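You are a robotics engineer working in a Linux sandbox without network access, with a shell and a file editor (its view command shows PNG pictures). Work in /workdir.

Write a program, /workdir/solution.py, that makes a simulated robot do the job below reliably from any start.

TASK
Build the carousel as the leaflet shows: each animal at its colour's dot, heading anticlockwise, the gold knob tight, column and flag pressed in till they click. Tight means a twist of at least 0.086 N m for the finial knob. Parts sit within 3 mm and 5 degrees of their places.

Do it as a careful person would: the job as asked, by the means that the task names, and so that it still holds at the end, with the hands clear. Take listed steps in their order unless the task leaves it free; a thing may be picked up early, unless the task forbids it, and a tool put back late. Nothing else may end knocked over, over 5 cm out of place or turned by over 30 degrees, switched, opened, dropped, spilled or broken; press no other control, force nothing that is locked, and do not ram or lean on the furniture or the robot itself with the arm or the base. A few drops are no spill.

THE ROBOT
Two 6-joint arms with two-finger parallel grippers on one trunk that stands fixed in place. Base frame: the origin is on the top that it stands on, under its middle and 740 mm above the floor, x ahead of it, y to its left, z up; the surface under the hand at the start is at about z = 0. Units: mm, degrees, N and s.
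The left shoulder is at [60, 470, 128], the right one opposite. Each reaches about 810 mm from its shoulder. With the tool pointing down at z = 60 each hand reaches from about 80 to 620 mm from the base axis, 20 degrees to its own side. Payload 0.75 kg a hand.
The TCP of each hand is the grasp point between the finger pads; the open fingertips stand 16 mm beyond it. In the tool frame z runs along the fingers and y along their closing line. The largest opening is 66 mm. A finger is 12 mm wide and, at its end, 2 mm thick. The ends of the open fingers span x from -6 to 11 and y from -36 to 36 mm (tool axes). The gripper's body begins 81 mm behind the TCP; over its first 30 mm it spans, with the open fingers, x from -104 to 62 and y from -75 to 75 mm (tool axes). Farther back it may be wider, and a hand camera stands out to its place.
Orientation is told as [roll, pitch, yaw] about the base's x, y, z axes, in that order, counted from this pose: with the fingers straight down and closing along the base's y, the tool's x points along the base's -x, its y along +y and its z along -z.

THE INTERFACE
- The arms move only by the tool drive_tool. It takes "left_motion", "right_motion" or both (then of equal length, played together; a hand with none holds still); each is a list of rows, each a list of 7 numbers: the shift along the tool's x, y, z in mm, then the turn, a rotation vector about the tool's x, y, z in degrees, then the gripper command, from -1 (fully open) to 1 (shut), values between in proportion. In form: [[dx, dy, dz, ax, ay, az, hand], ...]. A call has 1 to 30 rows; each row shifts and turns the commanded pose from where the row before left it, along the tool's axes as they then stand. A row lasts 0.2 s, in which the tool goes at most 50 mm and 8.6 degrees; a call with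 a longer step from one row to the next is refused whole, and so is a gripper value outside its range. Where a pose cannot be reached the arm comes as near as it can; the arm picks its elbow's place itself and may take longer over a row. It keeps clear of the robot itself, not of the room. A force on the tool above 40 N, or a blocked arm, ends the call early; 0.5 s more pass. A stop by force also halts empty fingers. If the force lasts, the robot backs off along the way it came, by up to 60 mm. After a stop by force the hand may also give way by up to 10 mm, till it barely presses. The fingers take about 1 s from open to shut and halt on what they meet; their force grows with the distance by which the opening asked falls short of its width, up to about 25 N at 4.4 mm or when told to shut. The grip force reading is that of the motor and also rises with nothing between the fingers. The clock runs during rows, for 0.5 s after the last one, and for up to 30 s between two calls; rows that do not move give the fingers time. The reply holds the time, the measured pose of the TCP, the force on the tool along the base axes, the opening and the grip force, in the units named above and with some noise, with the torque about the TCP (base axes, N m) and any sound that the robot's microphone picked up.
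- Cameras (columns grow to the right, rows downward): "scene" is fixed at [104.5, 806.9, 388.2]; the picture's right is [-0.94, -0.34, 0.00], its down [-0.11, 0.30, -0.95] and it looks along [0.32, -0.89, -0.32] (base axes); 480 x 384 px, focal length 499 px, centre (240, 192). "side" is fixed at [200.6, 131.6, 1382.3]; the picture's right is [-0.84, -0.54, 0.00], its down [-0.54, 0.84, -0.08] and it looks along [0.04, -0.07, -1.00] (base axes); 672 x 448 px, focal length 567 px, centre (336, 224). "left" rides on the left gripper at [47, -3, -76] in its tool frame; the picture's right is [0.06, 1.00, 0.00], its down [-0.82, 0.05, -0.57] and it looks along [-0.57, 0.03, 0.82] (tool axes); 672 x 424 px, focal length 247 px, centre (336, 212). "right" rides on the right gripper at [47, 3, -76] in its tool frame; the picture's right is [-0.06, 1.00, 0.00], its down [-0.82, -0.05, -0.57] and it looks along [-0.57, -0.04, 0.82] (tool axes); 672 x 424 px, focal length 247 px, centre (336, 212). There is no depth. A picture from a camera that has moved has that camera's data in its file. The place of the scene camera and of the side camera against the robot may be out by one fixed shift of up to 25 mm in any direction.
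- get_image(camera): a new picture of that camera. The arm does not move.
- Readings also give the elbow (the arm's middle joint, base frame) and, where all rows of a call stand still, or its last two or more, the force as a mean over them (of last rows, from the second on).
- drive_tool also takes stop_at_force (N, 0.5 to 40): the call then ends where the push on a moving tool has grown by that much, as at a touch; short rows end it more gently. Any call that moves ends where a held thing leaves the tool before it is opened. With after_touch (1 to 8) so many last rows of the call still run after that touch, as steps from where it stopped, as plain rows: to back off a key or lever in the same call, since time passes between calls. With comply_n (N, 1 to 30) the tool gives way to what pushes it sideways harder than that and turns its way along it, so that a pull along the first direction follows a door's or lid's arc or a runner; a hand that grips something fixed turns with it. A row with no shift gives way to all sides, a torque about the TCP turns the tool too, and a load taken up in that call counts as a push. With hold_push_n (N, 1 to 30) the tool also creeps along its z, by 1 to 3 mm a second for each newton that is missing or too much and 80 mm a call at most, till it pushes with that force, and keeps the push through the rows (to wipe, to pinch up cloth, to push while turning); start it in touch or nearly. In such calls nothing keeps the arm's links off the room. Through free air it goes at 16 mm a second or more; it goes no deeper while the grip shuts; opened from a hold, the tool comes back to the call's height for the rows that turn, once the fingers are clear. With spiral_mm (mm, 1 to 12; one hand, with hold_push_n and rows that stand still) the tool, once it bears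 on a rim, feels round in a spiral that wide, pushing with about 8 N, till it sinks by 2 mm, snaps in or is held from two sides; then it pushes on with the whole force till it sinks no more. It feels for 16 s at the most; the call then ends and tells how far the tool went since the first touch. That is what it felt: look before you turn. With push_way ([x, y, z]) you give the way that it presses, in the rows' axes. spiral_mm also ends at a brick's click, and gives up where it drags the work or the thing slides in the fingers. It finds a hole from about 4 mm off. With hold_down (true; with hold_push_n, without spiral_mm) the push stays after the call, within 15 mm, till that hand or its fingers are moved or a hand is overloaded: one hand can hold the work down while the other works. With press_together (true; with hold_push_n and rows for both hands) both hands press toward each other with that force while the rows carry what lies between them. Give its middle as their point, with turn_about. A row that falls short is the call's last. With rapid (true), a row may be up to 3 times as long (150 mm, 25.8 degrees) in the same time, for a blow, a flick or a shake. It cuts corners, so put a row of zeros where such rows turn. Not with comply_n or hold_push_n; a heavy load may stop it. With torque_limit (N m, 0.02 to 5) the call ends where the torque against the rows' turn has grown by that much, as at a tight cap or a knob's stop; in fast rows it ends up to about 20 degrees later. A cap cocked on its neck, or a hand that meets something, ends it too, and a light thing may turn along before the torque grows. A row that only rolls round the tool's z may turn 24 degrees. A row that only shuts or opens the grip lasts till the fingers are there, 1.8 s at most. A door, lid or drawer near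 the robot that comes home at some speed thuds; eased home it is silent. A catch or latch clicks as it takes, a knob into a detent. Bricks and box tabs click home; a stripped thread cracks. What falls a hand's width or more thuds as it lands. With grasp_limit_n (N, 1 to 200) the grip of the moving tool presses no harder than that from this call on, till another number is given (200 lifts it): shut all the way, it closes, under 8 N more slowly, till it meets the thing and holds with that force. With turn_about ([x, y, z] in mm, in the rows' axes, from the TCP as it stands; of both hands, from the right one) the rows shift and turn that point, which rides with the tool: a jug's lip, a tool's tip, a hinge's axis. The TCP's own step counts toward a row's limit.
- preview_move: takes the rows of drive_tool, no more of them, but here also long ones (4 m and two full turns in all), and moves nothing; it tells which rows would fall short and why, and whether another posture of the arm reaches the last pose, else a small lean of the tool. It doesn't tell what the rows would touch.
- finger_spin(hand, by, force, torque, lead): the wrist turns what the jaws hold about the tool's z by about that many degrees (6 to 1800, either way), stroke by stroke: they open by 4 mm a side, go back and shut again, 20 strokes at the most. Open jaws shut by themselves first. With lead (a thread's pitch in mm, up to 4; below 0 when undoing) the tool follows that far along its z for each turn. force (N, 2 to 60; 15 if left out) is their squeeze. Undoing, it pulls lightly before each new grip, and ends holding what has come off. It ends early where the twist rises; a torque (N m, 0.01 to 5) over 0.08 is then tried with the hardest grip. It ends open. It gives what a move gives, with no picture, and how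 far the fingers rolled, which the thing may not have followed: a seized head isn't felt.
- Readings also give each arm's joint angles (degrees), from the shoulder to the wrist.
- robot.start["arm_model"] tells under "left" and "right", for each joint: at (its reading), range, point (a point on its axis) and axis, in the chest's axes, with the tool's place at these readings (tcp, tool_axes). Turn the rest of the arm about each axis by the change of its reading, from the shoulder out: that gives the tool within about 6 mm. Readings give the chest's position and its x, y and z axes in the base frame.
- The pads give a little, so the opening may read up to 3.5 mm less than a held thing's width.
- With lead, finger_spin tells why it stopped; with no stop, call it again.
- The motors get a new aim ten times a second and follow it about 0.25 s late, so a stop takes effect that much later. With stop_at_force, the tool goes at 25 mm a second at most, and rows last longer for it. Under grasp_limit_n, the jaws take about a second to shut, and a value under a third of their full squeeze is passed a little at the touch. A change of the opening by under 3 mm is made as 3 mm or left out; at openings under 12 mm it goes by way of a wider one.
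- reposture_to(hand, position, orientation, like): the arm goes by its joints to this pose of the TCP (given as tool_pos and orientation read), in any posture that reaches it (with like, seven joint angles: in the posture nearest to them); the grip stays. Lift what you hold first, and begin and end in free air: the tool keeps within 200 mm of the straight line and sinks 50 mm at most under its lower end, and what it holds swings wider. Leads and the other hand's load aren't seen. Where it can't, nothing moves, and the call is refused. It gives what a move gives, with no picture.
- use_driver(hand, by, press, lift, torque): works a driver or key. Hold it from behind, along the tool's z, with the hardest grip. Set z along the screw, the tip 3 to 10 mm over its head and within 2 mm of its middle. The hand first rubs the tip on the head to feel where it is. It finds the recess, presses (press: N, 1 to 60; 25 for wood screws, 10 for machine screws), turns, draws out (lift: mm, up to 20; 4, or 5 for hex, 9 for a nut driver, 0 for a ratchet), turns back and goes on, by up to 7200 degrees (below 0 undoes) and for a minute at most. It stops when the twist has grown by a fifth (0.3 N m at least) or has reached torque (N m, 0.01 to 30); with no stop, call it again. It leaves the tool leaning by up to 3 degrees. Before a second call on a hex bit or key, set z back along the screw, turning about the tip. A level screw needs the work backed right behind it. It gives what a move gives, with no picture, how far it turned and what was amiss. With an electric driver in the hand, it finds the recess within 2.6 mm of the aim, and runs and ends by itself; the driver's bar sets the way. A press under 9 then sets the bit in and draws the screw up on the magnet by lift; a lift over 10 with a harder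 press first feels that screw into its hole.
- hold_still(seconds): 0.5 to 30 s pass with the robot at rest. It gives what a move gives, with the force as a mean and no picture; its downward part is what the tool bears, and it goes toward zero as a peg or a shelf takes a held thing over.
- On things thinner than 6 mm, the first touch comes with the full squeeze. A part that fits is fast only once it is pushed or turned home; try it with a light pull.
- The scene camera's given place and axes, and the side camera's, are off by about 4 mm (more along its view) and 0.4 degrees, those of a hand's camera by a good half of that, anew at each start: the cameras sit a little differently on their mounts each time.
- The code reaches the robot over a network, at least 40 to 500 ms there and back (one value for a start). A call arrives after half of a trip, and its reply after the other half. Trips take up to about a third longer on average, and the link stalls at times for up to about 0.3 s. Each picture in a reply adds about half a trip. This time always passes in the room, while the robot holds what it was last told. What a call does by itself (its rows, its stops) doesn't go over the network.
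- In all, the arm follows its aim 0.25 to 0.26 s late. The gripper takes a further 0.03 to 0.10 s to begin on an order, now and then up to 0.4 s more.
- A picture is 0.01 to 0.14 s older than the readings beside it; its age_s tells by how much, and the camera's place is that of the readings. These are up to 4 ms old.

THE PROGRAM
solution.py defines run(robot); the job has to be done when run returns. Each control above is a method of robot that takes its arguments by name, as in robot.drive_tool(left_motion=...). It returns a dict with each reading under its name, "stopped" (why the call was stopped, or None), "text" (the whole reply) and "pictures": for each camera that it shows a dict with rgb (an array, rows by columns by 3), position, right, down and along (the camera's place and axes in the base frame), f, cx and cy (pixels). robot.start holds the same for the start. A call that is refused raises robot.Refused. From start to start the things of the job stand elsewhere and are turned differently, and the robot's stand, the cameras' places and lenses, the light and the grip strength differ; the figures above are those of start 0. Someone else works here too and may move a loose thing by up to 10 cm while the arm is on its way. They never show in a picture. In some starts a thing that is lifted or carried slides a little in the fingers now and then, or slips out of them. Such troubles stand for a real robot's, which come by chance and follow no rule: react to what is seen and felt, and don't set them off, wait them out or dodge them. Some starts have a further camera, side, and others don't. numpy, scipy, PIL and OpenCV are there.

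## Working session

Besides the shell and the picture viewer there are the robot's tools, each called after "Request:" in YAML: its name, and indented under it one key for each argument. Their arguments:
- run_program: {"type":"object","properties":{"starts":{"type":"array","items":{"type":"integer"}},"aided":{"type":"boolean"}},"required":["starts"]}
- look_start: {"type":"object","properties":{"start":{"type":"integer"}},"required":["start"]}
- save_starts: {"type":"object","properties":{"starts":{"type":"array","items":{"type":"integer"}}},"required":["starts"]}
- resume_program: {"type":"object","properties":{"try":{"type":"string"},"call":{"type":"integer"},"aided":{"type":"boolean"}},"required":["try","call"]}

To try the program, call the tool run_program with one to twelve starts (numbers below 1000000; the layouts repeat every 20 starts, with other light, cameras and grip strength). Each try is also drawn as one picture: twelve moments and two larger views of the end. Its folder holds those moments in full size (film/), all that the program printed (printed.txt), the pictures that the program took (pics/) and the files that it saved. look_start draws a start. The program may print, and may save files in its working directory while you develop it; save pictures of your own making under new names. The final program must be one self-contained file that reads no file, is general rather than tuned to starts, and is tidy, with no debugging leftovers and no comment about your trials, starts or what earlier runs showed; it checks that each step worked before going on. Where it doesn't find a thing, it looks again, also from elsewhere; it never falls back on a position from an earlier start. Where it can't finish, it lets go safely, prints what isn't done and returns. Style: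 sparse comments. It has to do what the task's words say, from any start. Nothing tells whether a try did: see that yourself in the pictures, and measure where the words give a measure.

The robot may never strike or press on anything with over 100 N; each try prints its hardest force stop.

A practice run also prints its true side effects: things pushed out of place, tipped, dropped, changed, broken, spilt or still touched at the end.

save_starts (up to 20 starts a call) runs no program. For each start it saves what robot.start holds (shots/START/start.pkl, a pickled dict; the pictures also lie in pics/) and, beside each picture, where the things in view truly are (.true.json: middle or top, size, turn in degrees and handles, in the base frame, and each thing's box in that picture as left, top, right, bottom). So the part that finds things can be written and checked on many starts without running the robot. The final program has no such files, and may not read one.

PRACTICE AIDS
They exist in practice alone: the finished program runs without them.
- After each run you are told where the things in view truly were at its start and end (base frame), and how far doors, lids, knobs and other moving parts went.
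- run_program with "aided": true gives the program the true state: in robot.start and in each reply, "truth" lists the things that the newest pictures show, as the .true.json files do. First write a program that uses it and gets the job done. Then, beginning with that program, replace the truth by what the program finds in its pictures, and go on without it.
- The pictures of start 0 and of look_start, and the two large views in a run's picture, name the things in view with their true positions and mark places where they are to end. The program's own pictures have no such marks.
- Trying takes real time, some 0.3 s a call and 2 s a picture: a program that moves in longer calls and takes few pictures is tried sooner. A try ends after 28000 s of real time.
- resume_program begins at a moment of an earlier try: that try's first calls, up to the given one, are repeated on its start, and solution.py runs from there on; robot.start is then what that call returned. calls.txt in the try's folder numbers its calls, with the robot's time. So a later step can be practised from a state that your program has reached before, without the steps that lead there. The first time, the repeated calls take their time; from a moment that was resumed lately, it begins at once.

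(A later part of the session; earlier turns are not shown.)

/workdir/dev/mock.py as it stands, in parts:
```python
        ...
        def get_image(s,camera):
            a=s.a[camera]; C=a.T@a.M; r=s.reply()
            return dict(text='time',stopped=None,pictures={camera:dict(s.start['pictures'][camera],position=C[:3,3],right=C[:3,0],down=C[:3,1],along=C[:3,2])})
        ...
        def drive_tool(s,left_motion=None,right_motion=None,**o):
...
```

```bash
cd /workdir; sed -n 55,330p runs/030_start252/calls.txt | awk '{printf "%s:%s:%s ", $1,$2,substr($4,1,3)} END{print ""}'; ls runs/030_start252/pics | head -80 | tr '\n' ' '; ls runs/030_start252/film
```

```text
55:125.6:dri 56:125.7:get 57:134.3:dri 58:135.6:dri 59:135.7:get 60:136.0:get 61:137.7:dri 62:137.9:get 63:138.2:get 64:140.2:dri 65:140.4:get 66:140.7:get 67:142.6:dri 68:142.8:get 69:143.0:get 70:144.9:dri 71:145.0:get 72:145.3:get 73:147.0:dri 74:147.2:get 75:147.4:get 76:148.7:dri 77:149.6:dri 78:150.4:dri 79:151.3:dri 80:152.2:dri 81:153.0:dri 82:153.9:dri 83:154.8:dri 84:155.6:dri 85:156.5:dri 86:159.7:dri 87:160.6:dri 88:161.5:dri 89:162.3:dri 90:163.2:dri 91:164.2:dri 92:165.1:dri 93:165.9:dri 94:166.8:dri 95:167.7:dri 96:168.5:dri 97:169.4:dri 98:170.2:dri 99:171.2:dri 100:172.1:dri 101:172.9:dri 102:173.8:dri 103:174.7:dri 104:174.8:get 105:175.1:get 106:176.3:dri 107:177.3:dri 108:180.2:dri 109:180.4:get 110:180.6:get 111:185.2:dri 112:188.5:dri 113:189.6:dri 114:189.8:get 115:191.8:dri 116:191.9:get 117:193.2:dri 118:194.6:dri 119:195.9:dri 120:196.7:dri 121:197.6:dri 122:198.5:dri 123:199.3:dri 124:200.2:dri 125:201.1:dri 126:201.9:dri 127:202.8:dri 128:203.7:dri 129:204.5:dri 130:205.4:dri 131:206.3:dri 132:207.1:dri 133:208.0:dri 134:209.0:dri 135:210.1:dri 136:213.0:dri 137:214.9:dri 138:215.9:dri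 139:216.1:get 140:218.1:dri 141:218.3:get 142:219.5:dri 143:220.9:dri 144:222.2:dri 145:223.1:dri 146:223.9:dri 147:224.8:dri 148:225.7:dri 149:226.5:dri 150:227.4:dri 151:228.2:dri 152:229.2:dri 153:230.1:dri 154:231.0:dri 155:231.8:dri 156:232.7:dri 157:233.6:dri 158:234.4:dri 159:235.5:dri 160:236.6:dri 161:239.5:dri 162:241.3:dri 163:242.4:dri 164:242.6:get 165:244.6:dri 166:244.8:get 167:246.0:dri 168:247.1:dri 169:248.1:dri 170:249.6:dri 171:250.9:dri 172:251.7:dri 173:252.6:dri 174:253.5:dri 175:254.6:dri 176:255.4:dri 177:256.3:dri 178:257.1:dri 179:258.0:dri 180:258.9:dri 181:259.8:dri 182:260.6:dri 183:261.7:dri 184:262.8:dri 185:265.7:dri 186:267.6:dri 187:268.6:dri 188:268.8:get 189:270.9:dri 190:271.0:get 191:272.2:dri 192:273.7:dri 193:274.9:dri 194:275.8:dri 195:276.7:dri 196:277.6:dri 197:278.4:dri 198:279.3:dri 199:280.1:dri 200:281.0:dri 201:281.9:dri 202:282.8:dri 203:283.6:dri 204:284.5:dri 205:285.3:dri 206:286.2:dri 207:287.2:dri 208:288.3:dri 209:291.2:dri 210:293.1:dri 211:294.2:dri 212:294.4:get 213:296.4:dri 214:296.5:get 215:297.8:dri 216:299.2:dri 217:300.9:dri 218:301.8:dri 219:302.7:dri 220:303.6:dri 221:304.4:dri 222:305.3:dri 223:306.2:dri 224:307.1:dri 225:307.9:dri 226:308.8:dri 227:309.6:dri 228:310.5:dri 229:311.4:dri 230:312.2:dri 231:313.1:dri 232:314.2:dri 233:315.3:dri 234:318.1:dri 235:320.0:dri 236:321.2:dri 237:321.3:get 238:323.4:dri 239:323.5:get 240:324.7:dri 241:326.2:dri 242:327.5:dri 243:328.4:dri 244:329.2:dri 245:330.1:dri 246:331.0:dri 247:331.8:dri 248:332.7:dri 249:333.6:dri 250:334.4:dri 251:335.3:dri 252:336.2:dri 253:337.1:dri 254:337.9:dri 255:338.8:dri 256:339.8:dri 257:340.9:dri 258:343.8:dri 259:345.6:dri 260:346.7:dri 261:346.9:get 262:348.9:dri 263:349.1:get 264:350.3:dri 265:351.4:dri 266:352.5:dri 267:353.9:dri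 268:355.0:dri 269:356.3:dri 270:357.1:dri 271:358.0:dri 272:358.9:dri 273:359.7:dri 274:360.6:dri 275:361.4:dri 276:362.3:dri 277:363.2:dri 278:364.1:dri 279:365.0:dri 280:365.9:dri 281:366.7:dri 282:367.6:dri 283:368.4:dri 284:369.3:dri 285:370.2:dri 286:371.1:dri 287:372.1:dri 288:373.2:dri 289:376.1:dri 290:377.9:dri 291:379.0:dri 292:379.1:get 293:381.1:dri 294:381.3:get 295:382.5:dri 296:383.6:dri 297:384.7:dri 298:385.9:dri 299:387.0:dri 300:388.1:dri 301:389.3:dri 302:390.2:dri 303:391.1:dri 304:392.0:dri 305:392.8:dri 306:393.7:dri 307:394.6:dri 308:395.5:dri 309:396.4:dri 310:397.3:dri 311:398.1:dri 312:399.0:dri 313:399.9:dri 314:400.8:dri 315:401.7:dri 316:402.5:dri 317:403.4:dri 318:404.5:dri 319:405.5:dri 320:408.4:dri 321:410.2:dri 322:411.3:dri 323:411.5:get 324:413.8:dri 325:413.9:get 326:415.2:dri 327:416.6:dri 328:417.7:dri 329:418.8:dri 330:419.9:dri 
000_left.json 000_left.png 000_right.json 000_right.png 000_scene.json 000_scene.png 000_side.json 000_side.png 004_left.json 004_left.png 006_left.json 006_left.png 009_left.json 009_left.png 012_left.json 012_left.png 014_left.json 014_left.png 017_left.json 017_left.png 019_left.json 019_left.png 022_left.json 022_left.png 024_left.json 024_left.png 029_right.json 029_right.png 031_right.json 031_right.png 034_right.json 034_right.png 036_right.json 036_right.png 039_right.json 039_right.png 041_right.json 041_right.png 044_right.json 044_right.png 048_right.json 048_right.png 050_right.json 050_right.png 057_right.json 057_right.png 060_right.json 060_right.png 062_left.json 062_left.png 065_left.json 065_left.png 067_left.json 067_left.png 071_right.json 071_right.png 075_left.json 075_left.png 076_right.json 076_right.png 078_left.json 078_left.png 079_right.json 079_right.png 081_left.json 081_left.png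 082_right.json 082_right.png 085_left.json 085_left.png 086_right.json 086_right.png 088_left.json 088_left.png 089_right.json 089_right.png 091_left.json 091_left.png 092_right.json 092_right.png 00_0s.png
01_69s.png
02_134s.png
03_190s.png
04_298s.png
05_453s.png
06_694s.png
07_900s.png
08_1120s.png
09_1327s.png
10_1651s.png
11_1956s.png
```

View /workdir/runs/030_start252/film.png

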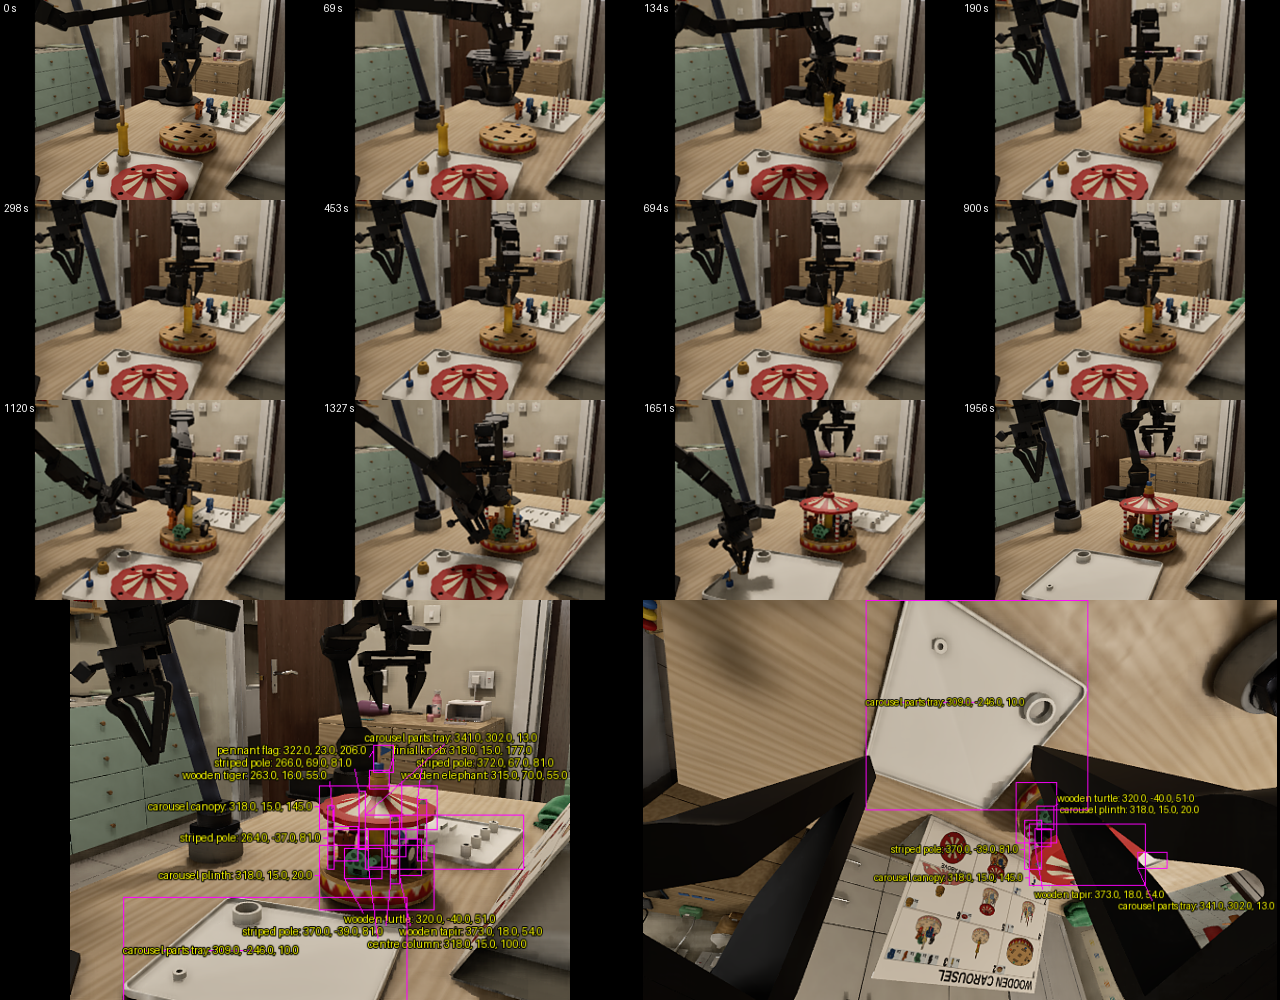

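```bash
cd /workdir
cat > dev/probe1.py <<'EOF'
import numpy as np
from scipy.spatial.transform import Rotation
DOWN = np.diag([-1., 1, -1])

def axes(r, h):
    return Rotation.from_euler('xyz', r[h + '_orientation'], degrees=True).as_matrix() @ DOWN

def show(r, tag):
    print('==', tag, r.get('stopped'))
    for t in r.get('truth') or []:
        s = str(t)
        if 'column' in s or 'plinth' in s:
            print('  ', s[:400])

def run(robot):
    r = robot.start
    print(r['text'])
    print(list(r.keys()))
    h = 'right' if r['right_opening'] < r['left_opening'] else 'left'
    o = 'left' if h == 'right' else 'right'
    show(robot.get_image(camera='scene'), 'before')
    for k in range(9):
        d = axes(r, h).T @ [0, 0, 5]
        r = robot.drive_tool(**{h + '_motion': [[*map(float, d), 0, 0, 0, 1]] + [[0, 0, 0, 0, 0, 0, 1]]})
        print(k, r[h + '_tool_pos'], r[h + '_contact_force'], r[h + '_opening'], [l for l in r['text'].splitlines() if l.startswith('heard')], r['stopped'])
        if k in (4, 6, 8):
            show(robot.get_image(camera='scene'), 'up')
EOF
cp dev/probe1.py solution.py
```

```text
(no output)
```

Request:
resume_program:
  try: "030_start252"
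  call: 103
  aided: true

```text
start 252: the program ran to its end; ended at 185 s after 13 calls; force stops 0; side effects: mgr column is still touched; picture: runs/031_start252/film.png
truly, at the start (base frame, mm): carousel plinth middle [318.0, 13.0, 20.0], turned 178.0 degrees; wooden elephant middle [264.0, 357.0, 37.0], turned -94.0 degrees; wooden tiger middle [257.0, 251.0, 37.0], turned -94.0 degrees; wooden turtle middle [329.0, 354.0, 33.0], turned -94.0 degrees; wooden tapir middle [322.0, 243.0, 36.0], turned -94.0 degrees; striped pole middle [415.0, 380.0, 63.0], turned 176.0 degrees; striped pole middle [412.0, 324.0, 63.0], turned 176.0 degrees; striped pole middle [408.0, 269.0, 63.0], turned 176.0 degrees; striped pole middle [405.0, 213.0, 63.0], turned 176.0 degrees; carousel canopy middle [347.0, -259.0, 24.0], turned -159.0 degrees; centre column middle [213.0, -183.0, 82.0], turned -79.0 degrees; finial knob middle [211.0, -265.0, 16.0], turned -169.0 degrees; pennant flag middle [237.0, -345.0, 28.0], turned -79.0 degrees; carousel parts tray middle [309.0, -246.0, 10.0], turned -79.0 degrees; carousel leaflet middle [597.0, 30.0, 133.0], turned -90.0 degrees; carousel parts tray middle [340.0, 301.0, 13.0], turned -94.0 degrees
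truly, at the end (base frame, mm): carousel plinth middle [314.0, 6.0, 54.0], turned 177.0 degrees; wooden elephant middle [264.0, 357.0, 37.0], turned -94.0 degrees; wooden tiger middle [257.0, 251.0, 37.0], turned -94.0 degrees; wooden turtle middle [329.0, 354.0, 33.0], turned -94.0 degrees; wooden tapir middle [322.0, 243.0, 36.0], turned -94.0 degrees; striped pole middle [415.0, 380.0, 63.0], turned 176.0 degrees; striped pole middle [412.0, 324.0, 63.0], turned 176.0 degrees; striped pole middle [408.0, 269.0, 63.0], turned 176.0 degrees; striped pole middle [405.0, 213.0, 63.0], turned 176.0 degrees; carousel canopy middle [347.0, -259.0, 24.0], turned -159.0 degrees; centre column middle [315.0, 7.0, 134.0], turned -91.0 degrees; finial knob middle [211.0, -265.0, 16.0], turned -169.0 degrees; pennant flag middle [237.0, -345.0, 28.0], turned -79.0 degrees; carousel parts tray middle [340.0, 301.0, 13.0], turned -94.0 degrees; carousel leaflet middle [597.0, 30.0, 133.0], turned -90.0 degrees; carousel parts tray middle [309.0, -246.0, 10.0], turned -79.0 degrees
t_wrist_torque: [0.19, -0.09, 0.0]
right_opening: 10.4
right_grip_force: 33.2
right_joint angles: [62.6, 28.1, 0.0, 66.7, -0.9, 70.9, 14.9]
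right_elbow: [149.1, -298.0, 365.2]
right joints allow a turn about the tool's z of: [160.0, -190.0]
chest position: [0.1, -0.0, 128.1]
chest axes: [[1.0, 0.0, 0.0], [0.0, 1.0, 0.0], [0.0, 0.0, 1.0]]
heard: snap
['stopped', 'text', 'time', 'left_tool_pos', 'left_orientation', 'left_contact_force', 'left_wrist_torque', 'left_opening', 'left_grip_force', 'left_joint angles', 'left_elbow', 'right_tool_pos', 'right_orientation', 'right_contact_force', 'right_wrist_torque', 'right_opening', 'right_grip_force', 'right_joint angles', 'right_elbow', "right joints allow a turn about the tool's z of", 'chest position', 'chest axes', 'heard', 'truth', 'pictures', 'arm_model']
== before None
   {'name': 'carousel plinth', 'centre': [318.0, 12.0, 20.0], 'size': [180.0, 180.0, 40.0], 'yaw': 178.0, 'tilt': 0, 'foot_top_z': [0.0, 40.0]}
   {'name': 'centre column', 'centre': [317.0, 12.0, 100.0], 'size': [30.0, 30.0, 155.0], 'yaw': -91.0, 'tilt': 0, 'foot_top_z': [22.0, 177.0]}
0 [310.9, 7.1, 145.7] [-4.6, -7.3, -9.1] 10.4 [] None
1 [310.5, 6.6, 148.9] [-4.4, -8.8, -9.7] 10.4 [] None
2 [310.7, 7.0, 153.7] [-4.3, -7.7, -9.6] 10.4 [] None
3 [310.8, 6.7, 157.8] [-4.3, -8.3, -9.8] 10.4 [] None
4 [310.6, 6.9, 162.3] [-4.9, -7.6, -9.6] 10.4 [] None
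== up None
   {'name': 'carousel plinth', 'centre': [315.0, 7.0, 37.0], 'size': [180.0, 180.0, 40.0], 'yaw': 177.0, 'tilt': 1, 'foot_top_z': [15.0, 58.0]}
   {'name': 'centre column', 'centre': [315.0, 8.0, 116.0], 'size': [30.0, 30.0, 155.0], 'yaw': -91.0, 'tilt': 1, 'foot_top_z': [38.0, 194.0]}
5 [310.6, 6.8, 167.5] [-4.2, -7.8, -9.7] 10.4 [] None
6 [310.1, 6.2, 168.8] [-4.0, -7.1, -10.5] 10.4 [] None
== up None
   {'name': 'carousel plinth', 'centre': [314.0, 6.0, 43.0], 'size': [180.0, 180.0, 40.0], 'yaw': 177.0, 'tilt': 1, 'foot_top_z': [22.0, 65.0]}
   {'name': 'centre column', 'centre': [315.0, 7.0, 123.0], 'size': [30.0, 30.0, 155.0], 'yaw': -91.0, 'tilt': 1, 'foot_top_z': [45.0, 201.0]}
7 [310.0, 6.0, 174.4] [-3.3, -7.1, -11.0] 10.4 [] None
8 [310.0, 6.0, 179.9] [-3.6, -6.8, -10.2] 10.4 [] None
== up None
   {'name': 'carousel plinth', 'centre': [314.0, 6.0, 54.0], 'size': [180.0, 180.0, 40.0], 'yaw': 177.0, 'tilt': 1, 'foot_top_z': [33.0, 76.0]}
   {'name': 'centre column', 'centre': [315.0, 7.0, 134.0], 'size': [30.0, 30.0, 155.0], 'yaw': -91.0, 'tilt': 1, 'foot_top_z': [56.0, 212.0]}
```

```bash
cd /workdir; cp dev/v12/solution_new.py solution.py; grep -n "def flag" -A32 dev/kit.py; grep -n "class Grip" -B2 -A40 dev/kit.py | head -120; for s in 258 243; do echo == $s; cat runs/030_start$s/printed.txt; done
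```

```text
190:def flag():
191-    collar, stick, half, low = 7.8, 2.5, 1.5, 7.6
192-    pieces = [Cone(3, 3, 0, low, WOOD), Cone(collar, collar, low, 18.4, BLUE), Cone(stick, stick, 17, 47.2, WOOD),
193-              Plate([[(2, 30.6), (25.0, 38.0), (2, 45.6)]], -half, half, BLUE, 'xzy')]
194-    by_stick = [grip for lean in (10, 20, 30, 40, -10, -20, -30)
195-                for grip in grips([(0, 0, 20.6 + polar(1, abs(lean)) @ [5, 7])], 11, 2 * stick, 20, [lean], [0, 180])]
196-    by_collar = grips([(0, 0, 15.5)], 13.5, 2 * collar, 50, ASLANT, range(60, 301, 15))
197-    return Kind(pieces, 360, twins=range(30, 360, 30), step=24, holder=[Cone(8, 8, 0, 7, BAND)], stands=False,
198-                depth=low, rise=18, upright=by_stick, falls=(Y_UP, Y_DOWN), side=by_collar)
199-
200-
201-PLINTH = Kind(plinth(), 360, span=90, step=6)
202-ANIMALS = {'tiger': tiger(), 'turtle': turtle(), 'tapir': tapir(), 'elephant': elephant()}
203-COLUMN, POLE, CANOPY, KNOB, FLAG = column(), pole(), canopy(), knob(), flag()
25-
26-
27:class Grip:
28-    """A way to hold a part: the tool's pose in the part's frame; final if the part can be mounted so."""
29-
30-    def __init__(self, T, width, cost, final, spare=TAKING):
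31-        self.T, self.width, self.cost, self.final, self.spare = T, width, cost, final, spare
32-
33-
34-def grips(points, pad, width, best, leans, headings=range(0, 360, 15), final=True):
35-    """The earlier points and the leans near the best one are preferred."""
36-    return [Grip(behind(leaning(point, heading, lean), pad), width, 0.5 * i + abs(abs(lean) - best) / 20, final)
37-            for i, point in enumerate(points) for heading in headings for lean in leans]
38-
39-
40-X_UP, Y_UP, Y_DOWN, UPSIDE_DOWN = map(rot, np.radians([(0, -90, 0), (90, 0, 0), (-90, 0, 0), (180, 0, 0)]))
41-ON_RUMP, ON_NOSE, ON_BACK = map(rot, np.radians([(0, -82, 0), (0, 74, 0), (0, -175, 0)]))
42-
43-
44-class Kind:
45-    """A part's shape and how to handle it.
46-
47-    It looks the same after a turn by period (0: round) and much the same after the twins' turns. It takes the
48-    upright grips where it stands and the side grips where it lies in one of its falls. Depth is how far it sinks
49-    into its seat, and rise how far over the seat's mouth it is brought first.
50-    """
51-
52-    def __init__(self, pieces, period, twins=(), span=None, step=15, holder=(), upright=(), falls=(), side=(),
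53-                 stands=True, depth=0.0, rise=25.0):
54-        self.pieces, self.holder, self.period, self.step = pieces, list(holder), period, step
55-        self.twins, self.span = [pose(R=rz(yaw)) for yaw in twins], span or period or 1
56-        self.upright_grips, self.side_grips, self.falls, self.stands = upright, side, falls, stands
57-        self.depth, self.rise = depth, rise
58-        cloud = np.vstack([piece.points() for piece in pieces])
59-        self.cloud = cloud[np.unique(np.rint(cloud / 3.5), axis=0, return_index=True)[1]]
60-        self.middle = UP * cloud[:, 2].max() / 2
61-        self.hull = cloud[ConvexHull(cloud).vertices]
62-
63-    def resting(self, R):
64-        """That attitude, on the ground and with the part's middle over the origin."""
65-        return pose(-np.r_[(R @ self.middle)[:2], (self.hull @ R[2]).min()], R)
66-
67-    def standing(self):
== 258
trouble: the canopy does not go home
trouble: the flag is not between the fingers
trouble: the flag is not between the fingers
the carousel is built
== 243
trouble: the column does not show over its place
trouble: the canopy does not go home
trouble: the flag is not between the fingers
the carousel is built
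```

```bash
cd /workdir; cat dev/plan.py; for s in 258 243; do echo == $s;  tail -n 175 runs/030_start$s/calls.txt | awk '{printf "%s:%s:%s ", $1,$2,substr($4,1,3)} END{print ""}'; done
```

```text
from sight import *


# ---------------------------------------------------------------- planning

LIFT = 40.0
NO_MOVE = np.inf, None, None, None
EASY, DETOUR = 8.0, 1.5


def standoff(kind, grip):
    """How far the tool has to stay back from a grip for the part to be clear of the fingers."""
    X = apply(inv(grip.T), kind.cloud)
    return max(35.0, 26 - X[abs(X[:, 0]) < 25, 2].min())


@functools.cache
def clear_grips(kind, upright):
    """The grips that the fingers come to without brushing the part, opened barely where it may be tight."""
    def clear(grip):
        X, boxes = apply(inv(grip.T), kind.cloud), hand_boxes(grip.width + LEAVING)
        return min(box_distance(boxes, X + UP * back) for back in range(0, 60, 6)) > 1.5

    ways = [grip for grip in (kind.upright_grips if upright else kind.side_grips) if clear(grip)]
    return ways * upright + [Grip(grip.T, grip.width, grip.cost + 5 * upright, grip.final, SNUG) for grip in ways]


def from_above(T, grip):
    return T[2] @ grip.T[:, 2] < -0.4


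class Planner:
    """Chooses the hand and the grip that take a part from one pose to another."""

    def __init__(self, rig, part):
        self.rig, self.part, self.kind, self.known = rig, part, part.kind, {}
        self.spaces = {hand: Space(hand, [part], alone=True) for hand in rig.hands}

    def remembered(self, key, T, reckon):
        key = (*key, *np.rint(T[:3] * [50, 50, 50, 1]).ravel())
            self.known[key] = reckon()

    def posture(self, hand, T, rise):
        def reckon():
            q = hand.chain.joints(T)
            room = min(hand.room(T), hand.room(above(T, rise))) if hand.chain.room(q) > -8 else -1
            if room <= 0:
                return np.inf
            elbow = np.degrees(hand.joints_for(above(T, rise - 14))[2])
            return max(0, 25 - room) / 15 + (max(0, 32 - elbow) / 5) ** 2 + abs(q[3]) + abs(q[5]) / 2

        return self.remembered((hand.name, rise), T, reckon)

    def crowding(self, hand, grip, T, rise, spare):
        def reckon():
            back = standoff(self.kind, grip)
            stations = [(behind(T, back * share), grip.width + spare) for share in (0, 0.3, 0.6, 1)]
            stations += [(above(T, height), grip.width - 1.5) for height in (0, rise)]
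            gap = np.inf
            for station in stations:
                gap = min(gap, self.spaces[hand].gap(*station))
                if gap <= (-1.5 if spare == SNUG else 1):
                    return np.inf
            return max(0, 12 - gap) ** 2 / 25 if hand.room(behind(T, back)) > 0 else np.inf

        return self.remembered((hand.name, rise, spare, grip.width), T, reckon)

    def leaving(self, hand, grip, goals, final):
        """The cheapest (cost, pose) of such goals, for a part that is held so."""
        rise, best = self.kind.depth + self.kind.rise if final else LIFT, (np.inf, None)
        bounds = [(cost + self.posture(hand, goal @ grip.T, rise), goal)
                  for cost, goal in goals if final or from_above(goal, grip)]
        for bound, goal in sorted(bounds, key=lambda option: option[0]):
            if bound >= best[0]:
                break
            cost = bound + self.crowding(hand, grip, goal @ grip.T, rise, LEAVING)
            best = (cost, goal) if cost < best[0] else best
        return best

    def moves(self, starts, goals, final):
        """The cheapest (cost, hand, grip, goal) from each start; None stands for the part as it is held."""
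        kind, part, found = self.kind, self.part, []
        leaving = functools.cache(lambda hand, grip: self.leaving(hand, grip, goals, final))
        for start in starts:
            if start is None:
                options = [(0, hand, Grip(inv(part.local), hand.grip.width, 0, hand.grip.final))
                           for hand in self.rig.hands if hand.held is part]
            else:
                ways = [grip for grip in clear_grips(kind, bool(tilt_of(start) < 45)) if from_above(start, grip)]
                options = [(grip.cost + self.posture(hand, start @ grip.T, LIFT), hand, grip)
                           for hand in self.rig.hands for grip in ways if grip.final or not final]
            best = NO_MOVE
            for bound, hand, grip in sorted(options, key=lambda option: option[0]):
                if bound < best[0] and (grip.final or not final):
                    cost = bound
                    if start is not None:
                        cost += self.crowding(hand, grip, start @ grip.T, LIFT, grip.spare)
                    more, goal = leaving(hand, grip) if cost < best[0] else (np.inf, None)
                    best = (cost + more, hand, grip, goal) if cost + more < best[0] else best
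            found.append(best)
        return found

    def rests(self, lying):
        """Poses in which the part could be left: on bare places of the table, or else where it was at first."""
        kind, rig, home, turns = self.kind, self.rig, self.part.home, [pose(R=rz(yaw)) for yaw in range(0, 360, 30)]
        shapes = turns * kind.stands + kind.lying()[::2] * lying
        spots = np.array([(x, y, 0) for x in range(130, int(rig.back) - 25, 15) for y in range(-300, 301, 15)], float)
        room = np.minimum(cKDTree(rig.stock).query(spots[:, :2])[0] - 70,
                          cKDTree(self.spaces[rig.left].points[:, :2]).query(spots[:, :2])[0])
        chosen = []
        for k in np.argsort(-room):
            if len(chosen) < 5 and all(norm(spots[k] - spots[c]) > 45 for c in chosen):
                chosen.append(k)
        homes = [] if kind.stands and kind.holder or home is None else [home @ turn for turn in turns]
        return homes + [pose(spots[k]) @ T for T in shapes for k in chosen
                        if room[k] > np.linalg.norm(apply(T, kind.hull)[:, :2], axis=1).max() + 5]

    def holes(self, goals):
        """A pole can wait for another grip in the seat of another pole; the (cost from there on, pose) of those."""
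        holes = [self.rig.plinth.T @ other.seats[0] for other in self.rig.parts
                 if other.kind is self.kind and other is not self.part and not other.built]
        return [(move[0] + DETOUR, hole @ pose(R=rz(yaw)))
                for move, hole in zip(self.moves(holes, goals, True), holes) for yaw in range(0, 360, 15)]

    def next_move(self, start, seats, regrip=False):
        """(hand or None, grip, goal, whether that is a seat), by way of other places only where that is much easier."""
        goals = [(0, seat) for seat in seats]
        best, final = NO_MOVE if regrip else self.moves([start], goals, True)[0], True
        if best[0] > EASY / 2:
            best = min(best, self.moves([start], self.holes(goals), True)[0], key=lambda move: move[0])
        rests = self.rests(start is None or bool(tilt_of(start) > 45))
        for stops in range(3):
            if best[0] < (np.inf if stops else EASY):
                break
            costs = [move[0] + DETOUR for move in self.moves(rests, goals, stops == 0)]
            goals = [(cost, rest) for cost, rest in zip(costs, rests) if cost < np.inf]
            rests = [rest for cost, rest in zip(costs, rests) if cost == np.inf]
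            move = self.moves([start], goals, False)[0]
            if move[0] < best[0]:
                best, final = move, False
        return *best[1:], final
== 258
727:1090.5:dri 728:1091.4:dri 729:1092.3:dri 730:1094.6:dri 731:1095.5:dri 732:1097.4:dri 733:1099.2:dri 734:1101.2:dri 735:1103.0:dri 736:1104.9:dri 737:1107.0:dri 738:1108.9:dri 739:1110.8:dri 740:1112.7:dri 741:1113.6:dri 742:1115.3:dri 743:1116.9:dri 744:1117.1:get 745:1124.3:dri 746:1126.0:dri 747:1126.2:get 748:1127.9:dri 749:1128.8:dri 750:1129.7:dri 751:1130.5:dri 752:1131.5:dri 753:1132.3:dri 754:1134.4:dri 755:1135.3:dri 756:1137.2:dri 757:1139.2:dri 758:1141.0:dri 759:1142.9:dri 760:1145.0:dri 761:1146.9:dri 762:1148.8:dri 763:1150.9:dri 764:1152.8:dri 765:1153.6:dri 766:1155.8:dri 767:1157.4:dri 768:1157.6:get 769:1164.6:dri 770:1166.3:dri 771:1166.5:get 772:1168.2:dri 773:1169.1:dri 774:1170.0:dri 775:1170.9:dri 776:1173.0:dri 777:1173.8:dri 778:1175.7:dri 779:1177.6:dri 780:1179.5:dri 781:1181.4:dri 782:1183.3:dri 783:1185.2:dri 784:1187.0:dri 785:1188.9:dri 786:1190.8:dri 787:1191.7:dri 788:1193.0:dri 789:1194.5:dri 790:1194.7:get 791:1201.6:dri 792:1203.1:dri 793:1203.3:get 794:1205.0:dri 795:1205.9:dri 796:1206.8:dri 797:1207.7:dri 798:1209.6:dri 799:1210.5:dri 800:1212.4:dri 801:1213.8:dri 802:1215.0:dri 803:1216.3:dri 804:1217.6:dri 805:1218.9:dri 806:1219.9:dri 807:1221.2:dri 808:1222.9:dri 809:1223.0:get 810:1230.1:dri 811:1230.3:get 812:1234.9:dri 813:1235.1:get 814:1238.7:dri 815:1242.5:dri 816:1242.6:get 817:1247.0:dri 818:1247.2:get 819:1253.8:dri 820:1254.9:dri 821:1255.1:get 822:1256.8:dri 823:1257.0:get 824:1258.7:dri 825:1260.2:dri 826:1261.2:dri 827:1262.3:dri 828:1263.8:dri 829:1269.8:dri 830:1269.9:get 831:1274.5:dri 832:1274.7:get 833:1279.2:dri 834:1279.4:get 835:1286.8:dri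 836:1288.5:dri 837:1289.6:dri 838:1289.8:get 839:1291.6:dri 840:1291.7:get 841:1293.4:dri 842:1294.9:dri 843:1296.0:dri 844:1297.0:dri 845:1298.1:dri 846:1299.6:dri 847:1306.0:dri 848:1306.2:get 849:1310.5:dri 850:1310.7:get 851:1315.3:dri 852:1315.4:get 853:1319.4:dri 854:1320.5:dri 855:1320.6:get 856:1322.4:dri 857:1322.6:get 858:1324.1:dri 859:1325.6:dri 860:1326.9:dri 861:1329.2:dri 862:1329.4:get 863:1336.4:dri 864:1338.1:dri 865:1338.3:get 866:1343.7:dri 867:1345.0:dri 868:1345.1:get 869:1345.4:get 870:1347.0:dri 871:1347.2:get 872:1347.5:get 873:1348.8:dri 874:1349.7:dri 875:1350.5:dri 876:1351.4:dri 877:1352.3:dri 878:1353.2:dri 879:1354.1:dri 880:1355.0:dri 881:1355.9:dri 882:1356.7:dri 883:1357.6:dri 884:1358.5:dri 885:1359.4:dri 886:1360.3:dri 887:1361.2:dri 888:1362.0:dri 889:1362.9:dri 890:1363.8:dri 891:1364.7:dri 892:1365.6:dri 893:1366.5:dri 894:1367.4:dri 895:1368.2:dri 896:1369.3:dri 897:1371.4:dri 898:1371.6:get 899:1371.9:get 900:1376.1:dri 901:1382.2:dri 
== 243
733:1054.1:dri 734:1055.7:dri 735:1055.9:get 736:1062.8:dri 737:1064.2:dri 738:1064.4:get 739:1065.6:dri 740:1066.5:dri 741:1067.3:dri 742:1068.2:dri 743:1069.0:dri 744:1069.8:dri 745:1070.7:dri 746:1071.5:dri 747:1072.3:dri 748:1073.2:dri 749:1075.3:dri 750:1076.1:dri 751:1078.0:dri 752:1079.9:dri 753:1081.7:dri 754:1083.6:dri 755:1085.4:dri 756:1087.3:dri 757:1089.1:dri 758:1091.0:dri 759:1092.8:dri 760:1093.7:dri 761:1095.0:dri 762:1096.6:dri 763:1096.8:get 764:1103.7:dri 765:1105.1:dri 766:1105.3:get 767:1106.8:dri 768:1107.6:dri 769:1108.5:dri 770:1109.5:dri 771:1110.5:dri 772:1111.4:dri 773:1112.3:dri 774:1113.1:dri 775:1114.0:dri 776:1115.6:dri 777:1116.5:dri 778:1118.4:dri 779:1120.2:dri 780:1122.0:dri 781:1123.9:dri 782:1125.7:dri 783:1127.6:dri 784:1129.5:dri 785:1131.3:dri 786:1133.1:dri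 787:1134.0:dri 788:1134.8:dri 789:1136.0:dri 790:1137.8:dri 791:1138.0:get 792:1144.8:dri 793:1146.3:dri 794:1146.4:get 795:1147.9:dri 796:1148.7:dri 797:1149.6:dri 798:1150.4:dri 799:1151.3:dri 800:1152.1:dri 801:1153.0:dri 802:1153.8:dri 803:1154.7:dri 804:1155.5:dri 805:1157.4:dri 806:1158.2:dri 807:1160.0:dri 808:1161.9:dri 809:1163.7:dri 810:1165.6:dri 811:1167.4:dri 812:1169.3:dri 813:1171.1:dri 814:1173.0:dri 815:1174.9:dri 816:1176.2:dri 817:1177.4:dri 818:1178.7:dri 819:1179.9:dri 820:1180.7:dri 821:1182.0:dri 822:1183.6:dri 823:1183.8:get 824:1189.9:dri 825:1190.1:get 826:1194.7:dri 827:1194.8:get 828:1198.1:dri 829:1201.8:dri 830:1202.0:get 831:1206.3:dri 832:1206.4:get 833:1212.8:dri 834:1213.8:dri 835:1213.9:get 836:1215.7:dri 837:1215.8:get 838:1217.4:dri 839:1218.4:dri 840:1219.8:dri 841:1220.9:dri 842:1222.0:dri 843:1223.1:dri 844:1224.1:dri 845:1225.6:dri 846:1226.8:dri 847:1227.9:dri 848:1229.3:dri 849:1235.0:dri 850:1235.2:get 851:1239.4:dri 852:1239.6:get 853:1244.1:dri 854:1244.3:get 855:1251.6:dri 856:1252.9:dri 857:1253.9:dri 858:1254.0:get 859:1256.0:dri 860:1256.1:get 861:1257.7:dri 862:1258.7:dri 863:1260.1:dri 864:1261.4:dri 865:1263.6:dri 866:1263.8:get 867:1270.7:dri 868:1272.4:dri 869:1272.6:get 870:1277.5:dri 871:1278.8:dri 872:1278.9:get 873:1279.1:get 874:1280.8:dri 875:1281.0:get 876:1281.2:get 877:1282.4:dri 878:1283.3:dri 879:1284.1:dri 880:1285.0:dri 881:1285.8:dri 882:1286.7:dri 883:1287.5:dri 884:1288.3:dri 885:1289.2:dri 886:1290.0:dri 887:1290.9:dri 888:1291.7:dri 889:1292.6:dri 890:1293.4:dri 891:1294.3:dri 892:1295.1:dri 893:1296.0:dri 894:1296.8:dri 895:1297.7:dri 896:1298.6:dri 897:1299.4:dri 898:1300.3:dri 899:1301.1:dri 900:1302.0:dri 901:1302.8:dri 902:1303.9:dri 903:1305.9:dri 904:1306.1:get 905:1306.3:get 906:1309.9:dri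 907:1313.8:dri 
```

```bash
cd /workdir; cat > dev/probe2.py <<'EOF'
def run(robot):
    r = robot.start
    print('\n'.join(l for l in r['text'].splitlines() if l.startswith(('right', 'heard', 'stopped'))))
    for cam in ('scene', 'right'):
        r = robot.get_image(camera=cam)
        for t in r.get('truth') or []:
            if 'flag' in str(t):
                print(cam, t)
EOF
cp dev/probe2.py solution.py
```

```text
(no output)
```

Request:
resume_program:
  try: "030_start258"
  call: 826
  aided: true

```text
start 258: the program ran to its end; ended at 1262 s after 2 calls; force stops 0; side effects: mgr flag is still touched; picture: runs/032_start258/film.png
truly, at the start (base frame, mm): carousel plinth middle [323.0, 30.0, 20.0], turned -17.0 degrees; wooden elephant middle [242.0, 361.0, 37.0], turned -90.0 degrees; wooden tiger middle [242.0, 255.0, 37.0], turned -90.0 degrees; wooden turtle middle [307.0, 362.0, 33.0], turned -90.0 degrees; wooden tapir middle [307.0, 251.0, 36.0], turned -90.0 degrees; striped pole middle [392.0, 394.0, 63.0], turned 180.0 degrees; striped pole middle [392.0, 338.0, 63.0], turned 180.0 degrees; striped pole middle [392.0, 282.0, 63.0], turned 180.0 degrees; striped pole middle [392.0, 226.0, 63.0], turned 180.0 degrees; carousel canopy middle [358.0, -280.0, 24.0], turned -169.0 degrees; centre column middle [240.0, -182.0, 82.0], turned -89.0 degrees; finial knob middle [224.0, -262.0, 16.0], turned -179.0 degrees; pennant flag middle [235.0, -346.0, 28.0], turned -89.0 degrees; carousel parts tray middle [322.0, 310.0, 13.0], turned -90.0 degrees; carousel parts tray middle [324.0, -261.0, 10.0], turned -89.0 degrees; carousel leaflet middle [585.0, 21.0, 133.0], turned -91.0 degrees
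truly, at the end (base frame, mm): carousel plinth middle [322.0, 27.0, 20.0], turned -18.0 degrees; wooden elephant middle [309.0, -27.0, 55.0], turned -17.0 degrees; wooden tiger middle [375.0, 10.0, 55.0], turned 72.0 degrees; wooden turtle middle [336.0, 80.0, 51.0], turned 162.0 degrees; wooden tapir middle [268.0, 40.0, 54.0], turned -108.0 degrees; striped pole middle [288.0, 94.0, 81.0], turned 130.0 degrees; striped pole middle [255.0, -7.0, 81.0], turned 135.0 degrees; striped pole middle [388.0, 62.0, 81.0], turned 118.0 degrees; striped pole middle [356.0, -39.0, 81.0], turned 101.0 degrees; carousel canopy middle [322.0, 27.0, 145.0], turned -108.0 degrees; centre column middle [322.0, 27.0, 100.0], turned -107.0 degrees; finial knob middle [322.0, 27.0, 177.0], turned -77.0 degrees; pennant flag middle [235.0, -347.0, 27.0], turned -99.0 degrees; carousel parts tray middle [324.0, -261.0, 10.0], turned -89.0 degrees; carousel parts tray middle [322.0, 310.0, 13.0], turned -90.0 degrees
right_tool_pos: [229.8, -334.9, 38.6]
right_orientation: [-2.4, -18.2, -92.6]
right_contact_force: [0.2, 0.6, 2.1]
right_mean force: [0.25, 0.86, 2.36]
right_wrist_torque: [-0.06, 0.13, -0.05]
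right_opening: 14.4
right_grip_force: 29.7
right_joint angles: [47.4, -2.6, 0.0, 135.0, -10.8, 63.7, 146.5]
right_elbow: [91.0, -436.0, 430.0]
right joints allow a turn about the tool's z of: [20.0, -320.0]
scene {'name': 'pennant flag', 'centre': [235.0, -347.0, 27.0], 'size': [34.0, 16.0, 47.0], 'yaw': -100.0, 'tilt': 3, 'foot_top_z': [3.0, 52.0]}
right {'name': 'pennant flag', 'centre': [235.0, -347.0, 27.0], 'size': [34.0, 16.0, 47.0], 'yaw': -99.0, 'tilt': 3, 'foot_top_z': [3.0, 52.0]}
```

```bash
cd /workdir; cp dev/v12/solution_new.py solution.py; cd dev; ls v12; for f in geom kin kit world motion sight plan task; do cmp $f.py v12/$f.py; done; grep -n "clicks" *.py | grep -v "^x[0-9]*\.py\|^solution" ; grep -n "TAKING\|SNUG\|LEAVING" kit.py | head; grep -n "def put" -A16 world.py; cat ed.py; grep -n "heard\|snap" mock.py devlog.py xm.py x13.py
```

```text
geom.py
head.py
kin.py
kit.py
main.py
motion.py
plan.py
sight.py
solution_new.py
task.py
world.py
motion.py:376:        self.things, self.parts, self.clicks, self.votes = [], [], 0, np.zeros(4)
motion.py:389:        self.clicks += 'snap' in heard or 'click' in heard
task.py:398:    chain, clicks, lowest, point = hand.chain, rig.clicks, goal[2, 3] - 8, inv(part.local)[2, 3] - 8
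task.py:402:        if rig.clicks > clicks or hand.force[2] > force or norm(hand.force) > 36 or part.T[2, 3] < lowest:
task.py:424:    clicks = rig.clicks
task.py:429:            work_in(hand, part, goal, 5.0 if part.clicks else 2.5, *steps)
task.py:431:        if rig.clicks == clicks:
task.py:432:            press(rig, hand, part, goal, FIRM if part.clicks else LIGHT)
task.py:433:        part.fast |= part.clicks and rig.clicks > clicks
task.py:434:        if not (part.clicks and part.fast):
task.py:443:    if not (any(watch(rig, part, hands)[1]) and is_seated(rig, part, seat) or part.clicks and part.fast):
task.py:465:    play = SEATED * (0.1 if part.clicks and part.fast else 1) + spread(0, [0, 0, 2.5 * (part.kind is CANOPY)])
task.py:493:    clicks, goal = rig.clicks, part.T
task.py:498:        part.fast = rig.clicks > clicks
task.py:653:    def __init__(self, rig, name, kind, side, seat, landmarks=(), period=None, clicks=False, bite=4.5):
task.py:656:        self.side, self.clicks, self.bite, self.fast = side, clicks, bite, not clicks and kind is not KNOB
task.py:680:    column = Part(rig, 'column', COLUMN, -1, pose(UP * (DECK - PEG)), period=90, clicks=True)
task.py:688:         period=0, clicks=True, bite=3.5)
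24:TAKING, SNUG, LEAVING = 18.0, 9.0, 8.0
30:    def __init__(self, T, width, cost, final, spare=TAKING):
134:    def put(self, T, play, parent=None, pivot=None):
135-        """Sets the pose anew; play is how it may come to differ, in the parent's axes and about the pivot."""
136-        self.parent, self.found = parent, True
137-        self.local = inv(parent.T) @ T if parent else T
138-        self.lever = np.eye(6) if pivot is None else twists_at(pivot - self.local[:3, 3], np.eye(3))
139-        self.play = self.lever @ play @ self.lever.T
140-        self.belief.loosen(self, self.play, 0)
141-
142-    @property
143-    def middle(self):
144-        return apply(self.T, self.kind.middle)
145-
146-
147-# ---------------------------------------------------------------- pictures
148-
149-GAMMA = 2.2
150-
def sub(f,a,b):
    s=open(f).read(); assert s.count(a)==1,(f,a,s.count(a)); open(f,'w').write(s.replace(a,b))
def between(f,start,end,new):
    s=open(f).read(); i=s.index(start); j=s.index(end,i); open(f,'w').write(s[:i]+new+s[j:])
mock.py:76:                    if b.name in('column','flag') and getattr(b,'inside',0) and a.F[2]>15 and not getattr(b,'snap',0): b.snap=1; text+='heard: snap\n'
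mock.py:127:    print('layout',layout,'seed',seed,'t=%.0f calls %d cpu %.0f'%(robot.t,robot.n,time.time()-t0),'seated',sum(b.seat is not None for b in W),'fast',sum(getattr(b,'tight',0)+getattr(b,'snap',0) for b in W),'knocks',len(robot.knocks),flush=True)
```

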